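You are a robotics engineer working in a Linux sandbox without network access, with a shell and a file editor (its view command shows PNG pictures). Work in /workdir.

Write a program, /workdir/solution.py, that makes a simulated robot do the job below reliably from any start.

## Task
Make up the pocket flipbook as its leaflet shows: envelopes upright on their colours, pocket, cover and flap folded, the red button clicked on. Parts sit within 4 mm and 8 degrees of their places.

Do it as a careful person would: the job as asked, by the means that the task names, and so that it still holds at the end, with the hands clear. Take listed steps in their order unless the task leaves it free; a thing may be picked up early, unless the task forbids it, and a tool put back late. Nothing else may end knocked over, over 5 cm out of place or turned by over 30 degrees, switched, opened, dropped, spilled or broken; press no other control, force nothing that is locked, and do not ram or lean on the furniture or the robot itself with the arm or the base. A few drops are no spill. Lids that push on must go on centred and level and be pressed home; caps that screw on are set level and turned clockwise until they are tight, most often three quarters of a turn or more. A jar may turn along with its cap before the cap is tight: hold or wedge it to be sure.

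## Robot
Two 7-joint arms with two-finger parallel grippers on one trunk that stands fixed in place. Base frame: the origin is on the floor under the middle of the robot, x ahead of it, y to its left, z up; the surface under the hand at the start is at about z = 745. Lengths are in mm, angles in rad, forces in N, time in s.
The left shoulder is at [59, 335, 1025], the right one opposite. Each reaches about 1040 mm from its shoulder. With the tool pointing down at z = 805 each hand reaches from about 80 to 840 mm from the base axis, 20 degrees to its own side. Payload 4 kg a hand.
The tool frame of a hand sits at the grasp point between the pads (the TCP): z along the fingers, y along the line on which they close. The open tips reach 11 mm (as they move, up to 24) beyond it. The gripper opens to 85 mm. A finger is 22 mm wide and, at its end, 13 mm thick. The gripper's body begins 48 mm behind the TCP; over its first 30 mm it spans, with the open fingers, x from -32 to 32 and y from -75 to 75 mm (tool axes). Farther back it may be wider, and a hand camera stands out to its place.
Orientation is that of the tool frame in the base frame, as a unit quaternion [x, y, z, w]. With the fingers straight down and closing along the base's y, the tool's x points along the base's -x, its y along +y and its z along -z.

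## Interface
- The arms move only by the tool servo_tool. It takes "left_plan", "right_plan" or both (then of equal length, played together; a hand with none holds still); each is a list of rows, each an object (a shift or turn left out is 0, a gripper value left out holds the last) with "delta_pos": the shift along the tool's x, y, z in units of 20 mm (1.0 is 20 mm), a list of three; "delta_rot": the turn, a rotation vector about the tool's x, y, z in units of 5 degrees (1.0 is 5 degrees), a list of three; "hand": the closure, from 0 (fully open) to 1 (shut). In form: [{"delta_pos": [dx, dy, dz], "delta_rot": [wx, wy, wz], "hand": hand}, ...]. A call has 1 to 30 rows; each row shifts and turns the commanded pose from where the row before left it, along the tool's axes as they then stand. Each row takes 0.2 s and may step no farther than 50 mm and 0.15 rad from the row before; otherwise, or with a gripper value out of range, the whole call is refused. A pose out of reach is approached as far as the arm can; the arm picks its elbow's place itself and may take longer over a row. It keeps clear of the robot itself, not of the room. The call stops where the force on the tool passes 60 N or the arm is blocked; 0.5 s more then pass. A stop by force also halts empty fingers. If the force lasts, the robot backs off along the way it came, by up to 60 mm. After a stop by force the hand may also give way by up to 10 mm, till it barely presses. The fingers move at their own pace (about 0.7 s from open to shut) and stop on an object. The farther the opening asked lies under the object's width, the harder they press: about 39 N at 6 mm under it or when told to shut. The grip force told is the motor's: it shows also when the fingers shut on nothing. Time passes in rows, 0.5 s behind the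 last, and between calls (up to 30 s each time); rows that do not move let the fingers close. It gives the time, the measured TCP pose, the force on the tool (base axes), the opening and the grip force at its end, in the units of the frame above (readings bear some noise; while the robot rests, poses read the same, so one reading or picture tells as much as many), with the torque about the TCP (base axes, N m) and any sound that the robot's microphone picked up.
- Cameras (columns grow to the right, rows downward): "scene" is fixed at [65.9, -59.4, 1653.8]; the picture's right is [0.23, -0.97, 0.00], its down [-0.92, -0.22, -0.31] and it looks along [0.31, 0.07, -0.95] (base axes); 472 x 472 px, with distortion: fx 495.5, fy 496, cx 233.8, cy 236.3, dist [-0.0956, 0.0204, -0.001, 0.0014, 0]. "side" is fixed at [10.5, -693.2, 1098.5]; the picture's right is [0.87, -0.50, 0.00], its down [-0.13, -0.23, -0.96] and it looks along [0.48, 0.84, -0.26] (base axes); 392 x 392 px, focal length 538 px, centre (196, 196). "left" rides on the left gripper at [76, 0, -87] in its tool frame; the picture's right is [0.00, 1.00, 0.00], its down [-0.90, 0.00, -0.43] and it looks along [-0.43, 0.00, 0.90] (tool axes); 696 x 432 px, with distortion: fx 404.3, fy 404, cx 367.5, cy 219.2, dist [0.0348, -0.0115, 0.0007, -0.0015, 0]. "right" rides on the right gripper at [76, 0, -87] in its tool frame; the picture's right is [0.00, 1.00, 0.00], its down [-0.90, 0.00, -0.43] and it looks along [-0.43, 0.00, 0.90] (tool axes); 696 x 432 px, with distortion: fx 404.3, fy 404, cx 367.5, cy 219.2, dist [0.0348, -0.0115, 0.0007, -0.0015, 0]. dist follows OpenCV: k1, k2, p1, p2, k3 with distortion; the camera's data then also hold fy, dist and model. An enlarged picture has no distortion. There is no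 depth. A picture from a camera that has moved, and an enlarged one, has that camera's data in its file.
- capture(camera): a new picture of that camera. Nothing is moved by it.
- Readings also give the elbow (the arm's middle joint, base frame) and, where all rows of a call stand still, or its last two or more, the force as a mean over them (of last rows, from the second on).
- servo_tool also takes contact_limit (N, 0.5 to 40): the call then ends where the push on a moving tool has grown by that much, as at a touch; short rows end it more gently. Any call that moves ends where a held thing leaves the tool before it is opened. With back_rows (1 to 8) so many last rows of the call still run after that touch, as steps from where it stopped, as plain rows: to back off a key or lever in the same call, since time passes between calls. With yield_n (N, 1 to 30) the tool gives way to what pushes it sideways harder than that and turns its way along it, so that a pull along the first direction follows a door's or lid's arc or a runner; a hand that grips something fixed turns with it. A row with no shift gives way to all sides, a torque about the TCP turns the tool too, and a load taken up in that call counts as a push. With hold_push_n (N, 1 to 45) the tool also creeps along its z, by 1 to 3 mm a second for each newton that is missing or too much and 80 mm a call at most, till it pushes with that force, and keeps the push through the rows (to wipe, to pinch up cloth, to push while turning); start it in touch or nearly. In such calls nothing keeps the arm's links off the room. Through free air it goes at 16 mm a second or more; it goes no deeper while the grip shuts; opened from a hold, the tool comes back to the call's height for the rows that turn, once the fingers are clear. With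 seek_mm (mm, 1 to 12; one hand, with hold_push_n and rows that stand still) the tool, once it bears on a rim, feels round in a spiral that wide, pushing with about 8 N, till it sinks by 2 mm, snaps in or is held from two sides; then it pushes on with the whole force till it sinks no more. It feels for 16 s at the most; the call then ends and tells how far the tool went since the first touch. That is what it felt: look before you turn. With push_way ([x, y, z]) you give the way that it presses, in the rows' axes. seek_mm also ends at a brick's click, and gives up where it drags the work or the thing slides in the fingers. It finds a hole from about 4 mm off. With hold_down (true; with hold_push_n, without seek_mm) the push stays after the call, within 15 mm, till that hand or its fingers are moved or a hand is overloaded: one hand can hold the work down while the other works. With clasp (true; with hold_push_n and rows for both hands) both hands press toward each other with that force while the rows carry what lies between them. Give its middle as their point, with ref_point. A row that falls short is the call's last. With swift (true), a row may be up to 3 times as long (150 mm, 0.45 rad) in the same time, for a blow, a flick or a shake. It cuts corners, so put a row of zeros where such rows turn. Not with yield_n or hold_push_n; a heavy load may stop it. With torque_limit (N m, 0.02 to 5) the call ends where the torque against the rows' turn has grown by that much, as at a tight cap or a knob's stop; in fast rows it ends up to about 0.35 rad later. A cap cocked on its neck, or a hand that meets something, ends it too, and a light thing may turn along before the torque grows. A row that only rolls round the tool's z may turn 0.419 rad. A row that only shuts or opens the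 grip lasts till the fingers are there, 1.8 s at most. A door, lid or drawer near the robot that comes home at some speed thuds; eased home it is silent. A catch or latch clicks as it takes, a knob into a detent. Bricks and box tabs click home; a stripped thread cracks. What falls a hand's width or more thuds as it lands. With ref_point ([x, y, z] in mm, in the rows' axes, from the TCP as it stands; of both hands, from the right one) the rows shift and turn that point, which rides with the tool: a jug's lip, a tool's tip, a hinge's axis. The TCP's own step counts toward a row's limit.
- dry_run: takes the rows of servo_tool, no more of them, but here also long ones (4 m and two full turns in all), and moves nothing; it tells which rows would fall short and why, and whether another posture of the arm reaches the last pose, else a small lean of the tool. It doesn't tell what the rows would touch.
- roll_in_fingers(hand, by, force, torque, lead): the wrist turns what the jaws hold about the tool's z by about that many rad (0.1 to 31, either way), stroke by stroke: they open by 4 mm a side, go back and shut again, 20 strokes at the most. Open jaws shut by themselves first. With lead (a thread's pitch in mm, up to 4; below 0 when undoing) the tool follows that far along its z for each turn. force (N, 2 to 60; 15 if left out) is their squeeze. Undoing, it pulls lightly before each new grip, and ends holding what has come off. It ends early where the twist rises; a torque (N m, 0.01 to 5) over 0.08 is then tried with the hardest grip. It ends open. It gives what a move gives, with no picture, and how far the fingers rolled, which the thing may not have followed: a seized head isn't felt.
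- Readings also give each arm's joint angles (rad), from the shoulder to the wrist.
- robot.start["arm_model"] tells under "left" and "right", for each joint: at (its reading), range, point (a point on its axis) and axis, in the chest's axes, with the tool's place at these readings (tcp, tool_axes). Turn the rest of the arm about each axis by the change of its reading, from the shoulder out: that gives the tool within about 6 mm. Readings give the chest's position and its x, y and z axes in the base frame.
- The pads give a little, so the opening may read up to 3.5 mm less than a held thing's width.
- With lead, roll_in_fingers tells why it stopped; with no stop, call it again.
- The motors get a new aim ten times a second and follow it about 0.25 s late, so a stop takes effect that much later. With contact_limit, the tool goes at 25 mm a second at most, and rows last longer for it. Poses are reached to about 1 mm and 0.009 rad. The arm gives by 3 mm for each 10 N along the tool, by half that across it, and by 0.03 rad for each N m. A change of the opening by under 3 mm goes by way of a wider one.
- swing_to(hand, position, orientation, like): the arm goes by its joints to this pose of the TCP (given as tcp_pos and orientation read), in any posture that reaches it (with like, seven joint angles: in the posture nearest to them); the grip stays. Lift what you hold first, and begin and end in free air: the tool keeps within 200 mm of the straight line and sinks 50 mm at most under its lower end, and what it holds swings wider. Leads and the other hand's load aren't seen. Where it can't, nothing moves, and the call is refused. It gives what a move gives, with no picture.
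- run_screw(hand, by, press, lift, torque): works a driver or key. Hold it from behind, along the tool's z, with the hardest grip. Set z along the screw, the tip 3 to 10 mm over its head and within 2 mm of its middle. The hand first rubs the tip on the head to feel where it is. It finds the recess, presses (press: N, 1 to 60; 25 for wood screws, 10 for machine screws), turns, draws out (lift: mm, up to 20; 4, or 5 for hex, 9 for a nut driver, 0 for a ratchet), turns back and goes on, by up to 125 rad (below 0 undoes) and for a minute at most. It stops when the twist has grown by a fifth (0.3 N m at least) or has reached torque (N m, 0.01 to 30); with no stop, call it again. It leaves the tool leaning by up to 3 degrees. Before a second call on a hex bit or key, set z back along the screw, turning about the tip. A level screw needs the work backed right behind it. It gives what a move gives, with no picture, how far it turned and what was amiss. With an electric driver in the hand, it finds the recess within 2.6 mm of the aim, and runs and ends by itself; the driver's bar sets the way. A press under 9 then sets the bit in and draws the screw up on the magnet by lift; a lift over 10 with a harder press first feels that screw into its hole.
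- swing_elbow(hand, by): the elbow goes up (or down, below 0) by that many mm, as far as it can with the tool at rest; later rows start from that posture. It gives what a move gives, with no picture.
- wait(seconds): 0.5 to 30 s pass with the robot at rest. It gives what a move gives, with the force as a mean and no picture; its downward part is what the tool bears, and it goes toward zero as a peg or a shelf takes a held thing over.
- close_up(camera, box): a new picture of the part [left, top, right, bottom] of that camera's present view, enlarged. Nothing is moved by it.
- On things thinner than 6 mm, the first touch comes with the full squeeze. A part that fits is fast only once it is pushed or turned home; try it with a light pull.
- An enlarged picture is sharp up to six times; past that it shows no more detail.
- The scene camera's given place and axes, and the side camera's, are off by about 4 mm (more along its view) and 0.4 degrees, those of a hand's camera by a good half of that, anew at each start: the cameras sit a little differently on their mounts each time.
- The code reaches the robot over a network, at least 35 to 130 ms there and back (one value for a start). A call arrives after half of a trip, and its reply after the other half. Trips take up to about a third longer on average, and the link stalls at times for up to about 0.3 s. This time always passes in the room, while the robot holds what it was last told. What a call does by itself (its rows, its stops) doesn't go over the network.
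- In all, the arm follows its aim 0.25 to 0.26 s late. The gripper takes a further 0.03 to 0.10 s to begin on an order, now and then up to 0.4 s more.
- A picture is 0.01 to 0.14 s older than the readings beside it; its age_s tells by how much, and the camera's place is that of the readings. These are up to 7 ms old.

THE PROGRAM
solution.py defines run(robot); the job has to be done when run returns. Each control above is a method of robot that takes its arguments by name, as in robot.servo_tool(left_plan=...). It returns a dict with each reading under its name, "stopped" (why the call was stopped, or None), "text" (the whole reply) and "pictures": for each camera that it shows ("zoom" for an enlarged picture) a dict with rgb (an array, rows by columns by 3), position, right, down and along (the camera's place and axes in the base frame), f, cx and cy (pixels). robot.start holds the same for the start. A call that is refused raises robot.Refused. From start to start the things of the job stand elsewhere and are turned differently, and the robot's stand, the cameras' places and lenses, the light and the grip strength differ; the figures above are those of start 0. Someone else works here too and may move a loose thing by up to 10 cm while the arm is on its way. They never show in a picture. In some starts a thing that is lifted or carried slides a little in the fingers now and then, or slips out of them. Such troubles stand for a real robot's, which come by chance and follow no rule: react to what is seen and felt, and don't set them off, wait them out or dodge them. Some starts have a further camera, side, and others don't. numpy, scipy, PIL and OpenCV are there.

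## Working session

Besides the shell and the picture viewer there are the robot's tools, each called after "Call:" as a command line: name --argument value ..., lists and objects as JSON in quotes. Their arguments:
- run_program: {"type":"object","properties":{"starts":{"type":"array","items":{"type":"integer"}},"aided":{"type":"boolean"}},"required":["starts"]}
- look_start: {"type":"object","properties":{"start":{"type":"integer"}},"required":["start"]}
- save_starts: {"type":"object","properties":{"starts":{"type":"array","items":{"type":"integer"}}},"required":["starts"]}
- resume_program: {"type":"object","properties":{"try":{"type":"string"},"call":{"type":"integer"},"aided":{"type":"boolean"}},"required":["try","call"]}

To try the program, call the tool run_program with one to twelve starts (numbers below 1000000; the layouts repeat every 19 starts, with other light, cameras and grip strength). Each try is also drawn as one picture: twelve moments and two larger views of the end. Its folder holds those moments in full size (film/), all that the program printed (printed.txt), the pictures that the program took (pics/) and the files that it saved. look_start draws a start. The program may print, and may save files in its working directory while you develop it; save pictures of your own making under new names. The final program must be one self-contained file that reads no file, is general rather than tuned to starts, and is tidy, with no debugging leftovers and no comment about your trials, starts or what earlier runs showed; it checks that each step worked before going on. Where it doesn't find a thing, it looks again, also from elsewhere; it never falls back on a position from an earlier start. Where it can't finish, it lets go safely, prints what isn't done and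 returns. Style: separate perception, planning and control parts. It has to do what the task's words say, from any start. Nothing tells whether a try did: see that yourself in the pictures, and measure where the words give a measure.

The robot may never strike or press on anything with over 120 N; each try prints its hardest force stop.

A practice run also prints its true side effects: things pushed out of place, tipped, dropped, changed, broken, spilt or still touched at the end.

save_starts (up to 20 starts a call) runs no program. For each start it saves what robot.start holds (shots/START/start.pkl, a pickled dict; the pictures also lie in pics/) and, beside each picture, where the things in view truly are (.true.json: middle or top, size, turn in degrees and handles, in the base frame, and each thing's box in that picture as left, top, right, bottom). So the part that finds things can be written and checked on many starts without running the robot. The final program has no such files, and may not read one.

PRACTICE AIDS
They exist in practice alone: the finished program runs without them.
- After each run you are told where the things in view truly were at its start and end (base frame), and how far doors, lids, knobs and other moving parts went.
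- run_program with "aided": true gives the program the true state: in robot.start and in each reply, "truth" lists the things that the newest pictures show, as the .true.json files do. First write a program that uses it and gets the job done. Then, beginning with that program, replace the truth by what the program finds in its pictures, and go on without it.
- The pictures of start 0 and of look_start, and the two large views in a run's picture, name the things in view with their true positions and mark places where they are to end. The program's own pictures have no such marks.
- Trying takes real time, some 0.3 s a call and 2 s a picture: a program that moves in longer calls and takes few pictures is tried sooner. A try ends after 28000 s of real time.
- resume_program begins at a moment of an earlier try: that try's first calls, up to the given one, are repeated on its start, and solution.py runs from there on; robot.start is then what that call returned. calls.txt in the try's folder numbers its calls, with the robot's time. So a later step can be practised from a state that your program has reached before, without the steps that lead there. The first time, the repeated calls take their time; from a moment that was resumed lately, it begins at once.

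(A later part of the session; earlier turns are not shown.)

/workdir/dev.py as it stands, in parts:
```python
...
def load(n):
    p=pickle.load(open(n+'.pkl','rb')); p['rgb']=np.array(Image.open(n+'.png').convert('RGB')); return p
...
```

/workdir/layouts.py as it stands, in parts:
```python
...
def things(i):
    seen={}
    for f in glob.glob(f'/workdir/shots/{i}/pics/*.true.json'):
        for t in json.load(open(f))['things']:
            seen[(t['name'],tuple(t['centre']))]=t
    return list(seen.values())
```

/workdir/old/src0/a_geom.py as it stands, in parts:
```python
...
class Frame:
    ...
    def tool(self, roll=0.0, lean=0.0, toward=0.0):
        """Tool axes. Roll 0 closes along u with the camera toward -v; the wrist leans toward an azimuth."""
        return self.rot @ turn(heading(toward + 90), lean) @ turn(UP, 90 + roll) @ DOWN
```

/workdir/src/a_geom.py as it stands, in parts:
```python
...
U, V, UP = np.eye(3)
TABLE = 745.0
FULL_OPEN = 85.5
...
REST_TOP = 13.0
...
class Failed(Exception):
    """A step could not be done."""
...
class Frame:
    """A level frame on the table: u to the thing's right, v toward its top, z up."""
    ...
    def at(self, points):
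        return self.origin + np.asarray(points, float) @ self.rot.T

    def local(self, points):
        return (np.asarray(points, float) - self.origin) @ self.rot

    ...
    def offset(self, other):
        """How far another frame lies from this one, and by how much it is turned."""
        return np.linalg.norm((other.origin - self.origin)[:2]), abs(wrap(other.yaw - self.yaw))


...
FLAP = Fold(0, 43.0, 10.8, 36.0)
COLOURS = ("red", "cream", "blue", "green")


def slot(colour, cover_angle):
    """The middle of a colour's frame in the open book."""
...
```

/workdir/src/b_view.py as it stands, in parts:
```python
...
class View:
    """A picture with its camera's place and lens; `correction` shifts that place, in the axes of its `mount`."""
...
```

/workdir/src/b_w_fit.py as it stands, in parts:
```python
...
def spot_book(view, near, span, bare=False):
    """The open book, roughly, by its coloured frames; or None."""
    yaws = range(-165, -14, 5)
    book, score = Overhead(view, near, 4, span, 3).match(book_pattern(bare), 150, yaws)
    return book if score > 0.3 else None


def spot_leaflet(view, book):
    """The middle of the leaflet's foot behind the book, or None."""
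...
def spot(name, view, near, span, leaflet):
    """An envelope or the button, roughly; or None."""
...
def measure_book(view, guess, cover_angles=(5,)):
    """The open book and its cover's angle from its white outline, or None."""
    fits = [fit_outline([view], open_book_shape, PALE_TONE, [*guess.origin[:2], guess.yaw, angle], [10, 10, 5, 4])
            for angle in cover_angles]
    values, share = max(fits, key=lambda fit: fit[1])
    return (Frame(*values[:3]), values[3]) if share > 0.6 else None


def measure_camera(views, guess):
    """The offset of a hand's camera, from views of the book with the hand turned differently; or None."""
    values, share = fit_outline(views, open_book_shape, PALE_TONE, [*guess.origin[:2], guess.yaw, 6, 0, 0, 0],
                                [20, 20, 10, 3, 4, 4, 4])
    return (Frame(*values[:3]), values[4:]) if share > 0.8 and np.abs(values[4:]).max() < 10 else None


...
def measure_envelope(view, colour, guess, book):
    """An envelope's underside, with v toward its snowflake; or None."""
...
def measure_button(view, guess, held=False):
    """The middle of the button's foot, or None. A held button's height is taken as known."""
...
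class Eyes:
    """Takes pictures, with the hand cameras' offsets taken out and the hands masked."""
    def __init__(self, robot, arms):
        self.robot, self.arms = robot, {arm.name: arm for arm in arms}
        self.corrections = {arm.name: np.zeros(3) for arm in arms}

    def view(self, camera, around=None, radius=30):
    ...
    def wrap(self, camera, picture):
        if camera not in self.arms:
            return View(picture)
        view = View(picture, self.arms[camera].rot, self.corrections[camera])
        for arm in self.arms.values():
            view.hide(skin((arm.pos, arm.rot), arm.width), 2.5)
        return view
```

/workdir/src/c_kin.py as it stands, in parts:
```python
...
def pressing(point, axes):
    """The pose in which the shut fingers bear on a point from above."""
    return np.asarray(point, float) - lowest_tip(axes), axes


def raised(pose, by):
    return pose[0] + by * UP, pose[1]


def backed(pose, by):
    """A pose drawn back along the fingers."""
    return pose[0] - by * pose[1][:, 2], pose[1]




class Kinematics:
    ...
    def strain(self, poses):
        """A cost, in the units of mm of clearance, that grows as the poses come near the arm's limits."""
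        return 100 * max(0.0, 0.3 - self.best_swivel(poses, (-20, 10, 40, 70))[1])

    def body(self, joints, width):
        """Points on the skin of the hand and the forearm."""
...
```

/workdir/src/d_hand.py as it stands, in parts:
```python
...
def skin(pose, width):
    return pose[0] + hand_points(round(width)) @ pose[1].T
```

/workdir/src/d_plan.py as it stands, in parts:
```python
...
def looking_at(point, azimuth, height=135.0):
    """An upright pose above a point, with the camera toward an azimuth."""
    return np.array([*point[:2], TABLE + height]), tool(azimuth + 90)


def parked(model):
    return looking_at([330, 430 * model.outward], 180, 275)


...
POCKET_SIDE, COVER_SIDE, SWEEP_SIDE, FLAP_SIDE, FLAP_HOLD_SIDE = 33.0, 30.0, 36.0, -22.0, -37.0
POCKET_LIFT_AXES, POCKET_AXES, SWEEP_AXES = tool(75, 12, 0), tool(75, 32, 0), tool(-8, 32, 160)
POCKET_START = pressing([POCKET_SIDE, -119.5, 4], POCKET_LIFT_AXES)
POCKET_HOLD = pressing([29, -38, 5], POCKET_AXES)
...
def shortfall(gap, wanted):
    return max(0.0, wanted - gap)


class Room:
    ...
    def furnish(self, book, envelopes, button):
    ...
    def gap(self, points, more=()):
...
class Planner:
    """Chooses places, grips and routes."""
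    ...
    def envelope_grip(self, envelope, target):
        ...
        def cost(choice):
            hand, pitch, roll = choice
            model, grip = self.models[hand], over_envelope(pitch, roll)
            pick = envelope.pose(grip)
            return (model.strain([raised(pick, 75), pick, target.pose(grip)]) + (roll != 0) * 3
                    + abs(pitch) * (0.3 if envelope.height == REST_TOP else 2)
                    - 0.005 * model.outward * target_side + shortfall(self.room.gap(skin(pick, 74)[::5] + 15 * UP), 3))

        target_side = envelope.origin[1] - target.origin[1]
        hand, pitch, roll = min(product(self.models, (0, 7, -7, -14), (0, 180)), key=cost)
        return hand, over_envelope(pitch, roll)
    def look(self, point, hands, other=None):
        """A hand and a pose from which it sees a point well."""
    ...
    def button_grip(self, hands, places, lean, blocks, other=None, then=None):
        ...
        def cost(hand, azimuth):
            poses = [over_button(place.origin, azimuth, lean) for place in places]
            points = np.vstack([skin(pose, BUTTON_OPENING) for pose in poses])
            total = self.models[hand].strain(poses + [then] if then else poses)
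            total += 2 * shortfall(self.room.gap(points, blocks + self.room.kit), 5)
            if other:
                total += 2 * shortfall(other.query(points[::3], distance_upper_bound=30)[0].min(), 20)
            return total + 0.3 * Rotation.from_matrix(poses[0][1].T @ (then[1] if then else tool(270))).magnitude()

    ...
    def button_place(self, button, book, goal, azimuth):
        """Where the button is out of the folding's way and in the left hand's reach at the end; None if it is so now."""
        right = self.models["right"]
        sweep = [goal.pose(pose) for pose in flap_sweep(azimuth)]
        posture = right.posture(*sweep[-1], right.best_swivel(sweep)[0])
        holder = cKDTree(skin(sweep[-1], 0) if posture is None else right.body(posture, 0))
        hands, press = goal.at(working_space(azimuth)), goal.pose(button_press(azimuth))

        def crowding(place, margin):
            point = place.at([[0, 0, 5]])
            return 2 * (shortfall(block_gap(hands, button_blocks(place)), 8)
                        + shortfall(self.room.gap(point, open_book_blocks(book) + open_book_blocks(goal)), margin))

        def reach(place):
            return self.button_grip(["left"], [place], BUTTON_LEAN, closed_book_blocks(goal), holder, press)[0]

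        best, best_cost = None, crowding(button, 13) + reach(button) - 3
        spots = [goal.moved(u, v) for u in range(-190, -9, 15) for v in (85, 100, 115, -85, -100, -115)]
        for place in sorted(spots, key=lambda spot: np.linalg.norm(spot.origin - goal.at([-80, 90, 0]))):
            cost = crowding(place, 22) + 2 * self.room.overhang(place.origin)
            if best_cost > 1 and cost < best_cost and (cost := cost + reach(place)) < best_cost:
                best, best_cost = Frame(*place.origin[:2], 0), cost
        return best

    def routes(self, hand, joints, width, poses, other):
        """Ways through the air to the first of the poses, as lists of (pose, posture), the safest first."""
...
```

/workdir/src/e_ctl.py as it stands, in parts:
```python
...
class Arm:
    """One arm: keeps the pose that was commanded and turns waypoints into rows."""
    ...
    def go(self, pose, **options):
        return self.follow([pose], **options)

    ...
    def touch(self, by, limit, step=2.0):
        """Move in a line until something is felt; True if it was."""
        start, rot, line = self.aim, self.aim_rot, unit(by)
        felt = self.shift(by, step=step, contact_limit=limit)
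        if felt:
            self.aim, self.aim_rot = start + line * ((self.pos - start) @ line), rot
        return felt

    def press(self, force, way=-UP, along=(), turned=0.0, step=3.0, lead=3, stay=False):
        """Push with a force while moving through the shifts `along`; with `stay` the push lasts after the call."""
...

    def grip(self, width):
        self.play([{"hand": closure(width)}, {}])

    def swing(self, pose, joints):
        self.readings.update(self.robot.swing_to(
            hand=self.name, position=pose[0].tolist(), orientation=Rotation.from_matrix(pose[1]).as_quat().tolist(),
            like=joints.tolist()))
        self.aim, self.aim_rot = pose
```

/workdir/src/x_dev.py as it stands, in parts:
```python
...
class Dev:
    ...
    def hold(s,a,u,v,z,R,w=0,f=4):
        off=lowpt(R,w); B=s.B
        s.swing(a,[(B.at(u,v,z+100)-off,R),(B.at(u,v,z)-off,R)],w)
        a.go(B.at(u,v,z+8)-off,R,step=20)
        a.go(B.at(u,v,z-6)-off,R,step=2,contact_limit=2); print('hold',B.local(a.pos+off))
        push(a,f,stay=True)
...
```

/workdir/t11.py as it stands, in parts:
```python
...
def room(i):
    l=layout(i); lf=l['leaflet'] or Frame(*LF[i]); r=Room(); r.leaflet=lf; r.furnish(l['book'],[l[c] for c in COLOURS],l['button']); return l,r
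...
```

View /workdir/view/m.png

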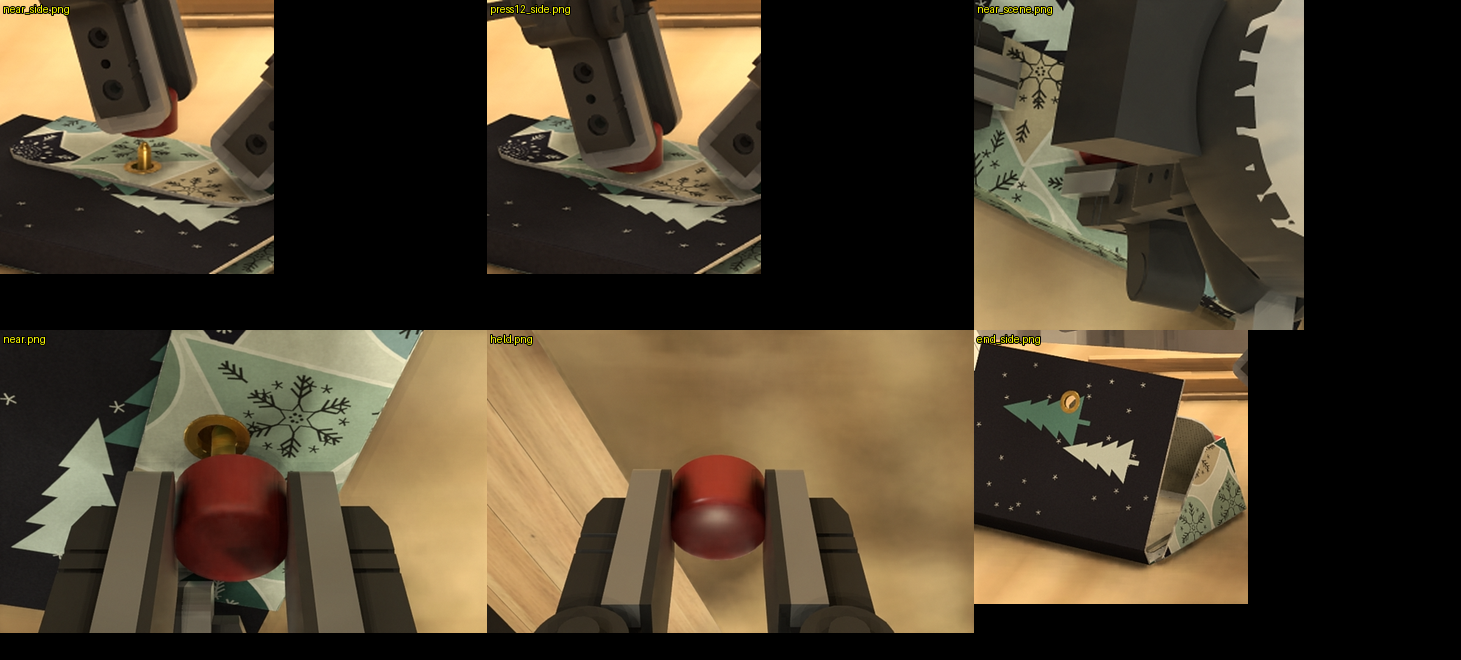

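```bash
cd /workdir; cat >> src/e_ctl.py <<'EOF'


class Body:
    """Both arms, moved through the air clear of each other and of the room."""

    def __init__(self, robot, room):
        readings = dict(robot.start)
        self.robot = robot
        self.arms = {hand: Arm(robot, hand, readings) for hand in ("left", "right")}
        self.planner = Planner({hand: arm.model for hand, arm in self.arms.items()}, room)

    def beside(self, arm):
        """The space that the other arm takes up."""
        other = self.arms["right" if arm.name == "left" else "left"]
        return cKDTree(other.model.body(other.joints, other.width))

    def rise(self, arm, height=50.0):
        """Draw the fingers back along their line till they are this high."""
        missing = TABLE + height - skin((arm.pos, arm.rot), arm.width)[:, 2].min()
        if missing > 3:
            arm.go(backed((arm.pos, arm.aim_rot), missing / max(0.5, -arm.aim_rot[2, 2])), step=15)

    def travel(self, arm, poses, width=None):
        """Go to the first of the poses, in a posture that suits them all."""
        self.rise(arm)
        if width is not None and abs(width - arm.width) > 1.5:
            arm.grip(width)
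        for _ in range(3):
            joints = arm.joints
            for way in self.planner.routes(arm.name, joints, arm.width, poses, self.beside(arm)):
                try:
                    if all(arm.swing(pose, posture) for pose, posture in way):
                        return
                except self.robot.Refused:
                    pass
                if np.abs(arm.joints - joints).max() > 0.02:
                    break
        raise Failed(f"the {arm.name} arm found no free way")

    def approach(self, arm, pose, width, then=(), above=8.0):
        """Travel to a pose, and come down along the fingers to just above it."""
        self.travel(arm, [backed(raised(pose, above), 70), pose, *then], width)
        arm.go(raised(pose, above), step=20)

    def park(self, arm):
        pose = parked(arm.model)
        if np.linalg.norm(arm.pos - pose[0]) > 20:
            self.travel(arm, [pose])
EOF
python - <<'EOF'
import re
s=open('src/e_ctl.py').read()
s=s.replace('''    def swing(self, pose, joints):
        self.readings.update(self.robot.swing_to(
            hand=self.name, position=pose[0].tolist(), orientation=Rotation.from_matrix(pose[1]).as_quat().tolist(),
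            like=joints.tolist()))
        self.aim, self.aim_rot = pose
''','''    def swing(self, pose, joints):
        """Go to a pose by the joints; True if it was reached."""
        self.readings.update(self.robot.swing_to(
            hand=self.name, position=pose[0].tolist(), orientation=Rotation.from_matrix(pose[1]).as_quat().tolist(),
            like=joints.tolist()))
        reached = np.linalg.norm(self.pos - pose[0]) < 10
        self.aim, self.aim_rot = pose if reached else (self.pos, self.rot)
        return reached
''')
s=s.replace('''    def grip(self, width):''','''    def hold(self, force, depth=16.0):
        """Feel for the work below, and keep bearing down on it."""
        self.touch(-depth * UP, 3)
        self.press(force, stay=True)

    def grip(self, width):''')
open('src/e_ctl.py','w').write(s)
s=open('src/b_w_fit.py').read()
s=s.replace('''        self.robot, self.arms = robot, {arm.name: arm for arm in arms}
        self.corrections = {arm.name: np.zeros(3) for arm in arms}
''','''        self.robot, self.arms = robot, arms
        self.corrections = {camera: np.zeros(3) for camera in (*arms, "scene")}
''').replace("            return View(picture)\n","            return View(picture, correction=self.corrections[camera])\n")
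open('src/b_w_fit.py','w').write(s)
s=open('src/d_plan.py').read()
s=s.replace("POCKET_START = pressing([POCKET_SIDE, -119.5, 4], POCKET_LIFT_AXES)","POCKET_START = pressing([POCKET_SIDE, -119.5, 2.5], POCKET_LIFT_AXES)")
s=s.replace('''            return (model.strain([raised(pick, 75), pick, target.pose(grip)]) + (roll != 0) * 3
                    + abs(pitch) * (0.3 if envelope.height == REST_TOP else 2)
                    - 0.005 * model.outward * target_side + shortfall(self.room.gap(skin(pick, 74)[::5] + 15 * UP), 3))

        target_side = envelope.origin[1] - target.origin[1]
''','''            return (model.strain([raised(pick, 75), pick, target.pose(grip)]) + (roll != 0) * 3
                    + abs(pitch) * (0.3 if envelope.height == REST_TOP else 2) - 0.004 * model.outward * pick[0][1]
                    + shortfall(self.room.gap(skin(pick, 74)[::5] + 15 * UP), 3))

''')
s=s.replace('''            total = self.models[hand].strain(poses + [then] if then else poses)
''','''            total = self.models[hand].strain(poses + [then] if then else poses)
            total -= 0.003 * self.models[hand].outward * places[0].origin[1] * (len(hands) - 1)
''')
s=s.replace('''        best, best_cost = None, crowding(button, 13) + reach(button) - 3
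''','''        best, best_cost = None, crowding(button, 13) + reach(button) - 3 + shortfall(60, goal.local(button.origin)[0])
''')
open('src/d_plan.py','w').write(s)
EOF
cat > src/f_find.py <<'EOF'


# ======================================================================== the job's steps

class Finder:
    """Moves the cameras to find the things, and keeps where each was last seen."""

    def __init__(self, robot, body, room):
        self.body, self.room, self.eyes = body, room, Eyes(robot, body.arms)
        self.book, self.cover_angle, self.things = None, 5.0, {}

    def overviews(self, hands):
        """Views of the whole table: the scene camera's, then those of the free hands from high up."""
        arms = [self.body.arms[hand] for hand in hands]
        for arm in arms:
            self.body.park(arm)
        yield self.eyes.view("scene")
        for arm in arms:
            for x in (320, 480):
                self.body.travel(arm, [looking_at([x, 190 * arm.model.outward], 180, 315)], FULL_OPEN)
                yield self.eyes.view(arm.name)
            self.body.park(arm)

    def search_book(self, bare=False):
        for view in self.overviews(self.body.arms):
            book = spot_book(view, [450, 0], 400, bare)
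            if book:
                self.room.leaflet = spot_leaflet(view, book) or self.room.leaflet
                return book
        raise Failed("the book was not found")

    def search(self, name, hands):
        for view in self.overviews(hands):
            thing = spot(name, view, self.book.origin, 400, self.room.leaflet)
            if thing:
                return thing
        raise Failed(f"the {LABELS[name]} was not found")

    def calibrate(self, arm):
        """Find the offset of a hand's camera by looking at the book with the hand turned two ways."""
        for rolls in ((-95, 5), (-60, 40), (-130, -20)):
            views = []
            for roll in rolls:
                pose = self.book.pose((np.array([-30, 0, 135]), tool(roll * arm.model.outward)))
                self.body.travel(arm, [pose], FULL_OPEN)
                views.append(self.eyes.view(arm.name))
            rough = spot_book(views[-1], self.book.origin, 250)
            found = rough and measure_camera(views, rough)
            if found:
                self.book, self.eyes.corrections[arm.name] = found
                return self.body.park(arm)
            self.book = rough or self.search_book()
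        raise Failed(f"the {arm.name} camera does not show the book clearly")

    def survey(self):
        """Calibrate the cameras on the book, and find all the things."""
        self.book = self.search_book(bare=True)
        for arm in self.body.arms.values():
            self.calibrate(arm)
        view = self.eyes.view("scene")
        rough = spot_book(view, self.book.origin, 180, bare=True)
        if rough and rough.offset(self.book)[0] < 25:
            self.eyes.corrections["scene"] = self.book.origin - rough.origin
            view.position += self.eyes.corrections["scene"]
        self.room.leaflet = spot_leaflet(view, self.book) or self.room.leaflet
        for name in LABELS:
            self.things[name] = spot(name, view, self.book.origin, 400, self.room.leaflet)
        for name in LABELS:
            self.find(name)
        self.room.furnish(self.book, [self.things[colour] for colour in COLOURS], self.things["button"])

    def see_book(self, view):
        """Measure the open book in a view; True if it shows."""
        found = measure_book(view, self.book, [self.cover_angle])
        if not found and (rough := spot_book(view, self.book.origin, 250)):
            found = measure_book(view, rough, (5, 15, 25))
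        if found:
            self.book, self.cover_angle = found
        return bool(found)

    def see(self, name, view):
        """Measure an envelope or the button in a view, where it was or else near by; True if it shows."""
        def measure(guess):
            if name == "button":
                return measure_button(view, Frame(*guess.origin[:2], 0))
            return measure_envelope(view, name, guess, self.book)

        found = measure(self.things[name])
        if not found and (rough := spot(name, view, self.things[name].origin, 180, self.room.leaflet)):
            found = measure(rough)
        self.things[name] = found or self.things[name]
        return bool(found)

    def view_of(self, point, hands):
        """A view from above a point, by the hand that gets there best."""
        holder = self.body.beside(self.body.arms[hands[0]]) if len(hands) == 1 else None
        hand, pose = self.body.planner.look(point, hands, holder)
        self.body.travel(self.body.make_way(hand, hands), [pose], FULL_OPEN)
        return self.eyes.view(hand)

    def find_book(self):
        for attempt in range(3):
            if attempt:
                self.book = self.search_book()
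            if self.see_book(self.view_of(self.book.at([-30, 0, 0]), HANDS)):
                return self.book
        raise Failed("the book does not show clearly")

    def find(self, name, hands=HANDS):
        for attempt in range(3):
            if attempt or not self.things[name]:
                self.things[name] = self.search(name, hands)
            if self.see(name, self.view_of(self.things[name].origin, hands)):
                return self.things[name]
        raise Failed(f"the {LABELS[name]} does not show clearly")
EOF
python - <<'EOF'
s=open('/workdir/src/a_geom.py').read()
s=s.replace('''COLOURS = ("red", "cream", "blue", "green")
''','''COLOURS = ("red", "cream", "blue", "green")
LABELS = {**{colour: colour + " envelope" for colour in COLOURS}, "button": "button"}
HANDS = ("left", "right")
''')
open('/workdir/src/a_geom.py','w').write(s)
s=open('/workdir/src/e_ctl.py').read()
s=s.replace('for hand in ("left", "right")}','for hand in HANDS}')
s+='''
    def make_way(self, hand, free=HANDS):
        """The arm of this hand, with the other one parked if it is free."""
        for other in set(free) - {hand}:
            self.park(self.arms[other])
        return self.arms[hand]
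'''
open('/workdir/src/e_ctl.py','w').write(s)
EOF
python - <<'EOF'
import pickle,glob,numpy as np
for f in sorted(glob.glob('/workdir/shots/*/start.pkl'),key=lambda f:int(f.split('/')[3])):
    s=pickle.load(open(f,'rb')); print(f.split('/')[3],np.round(s['left_tcp_pos']),np.round(s['right_tcp_pos']),np.round(s['chest position']),list(s['pictures']))
EOF
```

```text
0 [512. 183. 989.] [ 414. -200. 1086.] [  -0.   -0. 1025.] ['scene', 'right', 'left', 'side']
1 [522. 153. 996.] [ 475. -265. 1021.] [  -0.    0. 1025.] ['scene', 'right', 'left', 'side']
2 [ 506.  198. 1044.] [ 495. -224. 1016.] [   0.   -0. 1025.] ['scene', 'right', 'left', 'side']
3 [ 448.  102. 1034.] [ 475. -264. 1071.] [  -0.    0. 1025.] ['scene', 'right', 'left', 'side']
4 [513. 181. 979.] [ 430. -162. 1070.] [  -0.    0. 1025.] ['scene', 'right', 'left', 'side']
5 [ 434.  150. 1055.] [ 472. -270. 1064.] [   0.   -0. 1025.] ['scene', 'right', 'left', 'side']
6 [ 431.  331. 1060.] [ 373.  -47. 1032.] [   0.   -0. 1025.] ['scene', 'right', 'left', 'side']
7 [ 440.  319. 1064.] [ 443. -122. 1052.] [   0.   -0. 1025.] ['scene', 'right', 'left', 'side']
8 [ 442.  127. 1080.] [ 518. -354. 1019.] [   0.    0. 1025.] ['scene', 'right', 'left', 'side']
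9 [ 435.  413. 1053.] [ 375.  -28. 1028.] [   0.    0. 1025.] ['scene', 'right', 'left', 'side']
10 [ 482.  334. 1033.] [ 517. -168.  991.] [   0.   -0. 1025.] ['scene', 'right', 'left', 'side']
11 [ 448.  104. 1064.] [ 507. -316.  992.] [  -0.   -0. 1025.] ['scene', 'right', 'left', 'side']
12 [507. 194. 986.] [ 462. -287. 1083.] [   0.    0. 1025.] ['scene', 'right', 'left', 'side']
13 [ 453.   81. 1035.] [ 523. -346.  993.] [   0.   -0. 1025.] ['scene', 'right', 'left', 'side']
14 [ 442.  125. 1082.] [ 491. -234. 1071.] [  -0.   -0. 1025.] ['scene', 'right', 'left', 'side']
15 [ 448.  102. 1066.] [ 474. -266. 1079.] [   0.    0. 1025.] ['scene', 'right', 'left', 'side']
16 [ 525.  141. 1011.] [ 496. -223. 1041.] [   0.    0. 1025.] ['scene', 'right', 'left', 'side']
17 [525. 139. 978.] [ 493. -230. 1021.] [   0.    0. 1025.] ['scene', 'right', 'left', 'side']
18 [ 494.  226. 1018.] [ 553. -296.  979.] [   0.   -0. 1025.] ['scene', 'right', 'left', 'side']
19 [ 431.  160. 1077.] [ 437. -143. 1046.] [  -0.   -0. 1025.] ['scene', 'right', 'left', 'side']
38 [ 426.  174. 1060.] [ 438. -140. 1073.] [  -0.    0. 1025.] ['scene', 'right', 'left', 'side']
101 [526. 329. 980.] [458. -43. 977.] [   0.    0. 1025.] ['scene', 'right', 'left', 'side']
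102 [527. 339. 985.] [ 524. -144. 1034.] [   0.   -0. 1025.] ['scene', 'right', 'left', 'side']
103 [ 442.  129. 1073.] [ 497. -383. 1052.] [   0.   -0. 1025.] ['scene', 'right', 'left', 'side']
1004 [ 526.  135. 1023.] [ 459. -291. 1061.] [  -0.    0. 1025.] ['scene', 'right', 'left', 'side']
1005 [ 498.  218. 1027.] [ 545. -310.  984.] [  -0.   -0. 1025.] ['scene', 'right', 'left', 'side']
20006 [506. 200. 996.] [ 480. -256. 1046.] [  -0.    0. 1025.] ['scene', 'right', 'left', 'side']
```

```bash
cd /workdir; wc -l src/*.py; tail -25 src/e_ctl.py; grep -n "HANDS\|LABELS" src/a_geom.py; grep -n "shortfall(60" src/d_plan.py
```

```text
  114 src/a_geom.py
  146 src/b_view.py
  226 src/b_w_fit.py
  138 src/c_kin.py
   36 src/d_hand.py
  274 src/d_plan.py
  181 src/e_ctl.py
  115 src/f_find.py
   83 src/x_dev.py
 1313 total
            for way in self.planner.routes(arm.name, joints, arm.width, poses, self.beside(arm)):
                try:
                    if all(arm.swing(pose, posture) for pose, posture in way):
                        return
                except self.robot.Refused:
                    pass
                if np.abs(arm.joints - joints).max() > 0.02:
                    break
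        raise Failed(f"the {arm.name} arm found no free way")

    def approach(self, arm, pose, width, then=(), above=8.0):
        """Travel to a pose, and come down along the fingers to just above it."""
        self.travel(arm, [backed(raised(pose, above), 70), pose, *then], width)
        arm.go(raised(pose, above), step=20)

    def park(self, arm):
        pose = parked(arm.model)
        if np.linalg.norm(arm.pos - pose[0]) > 20:
            self.travel(arm, [pose])

    def make_way(self, hand, free=HANDS):
        """The arm of this hand, with the other one parked if it is free."""
        for other in set(free) - {hand}:
            self.park(self.arms[other])
        return self.arms[hand]
105:LABELS = {**{colour: colour + " envelope" for colour in COLOURS}, "button": "button"}
106:HANDS = ("left", "right")
240:        best, best_cost = None, crowding(button, 13) + reach(button) - 3 + shortfall(60, goal.local(button.origin)[0])
```

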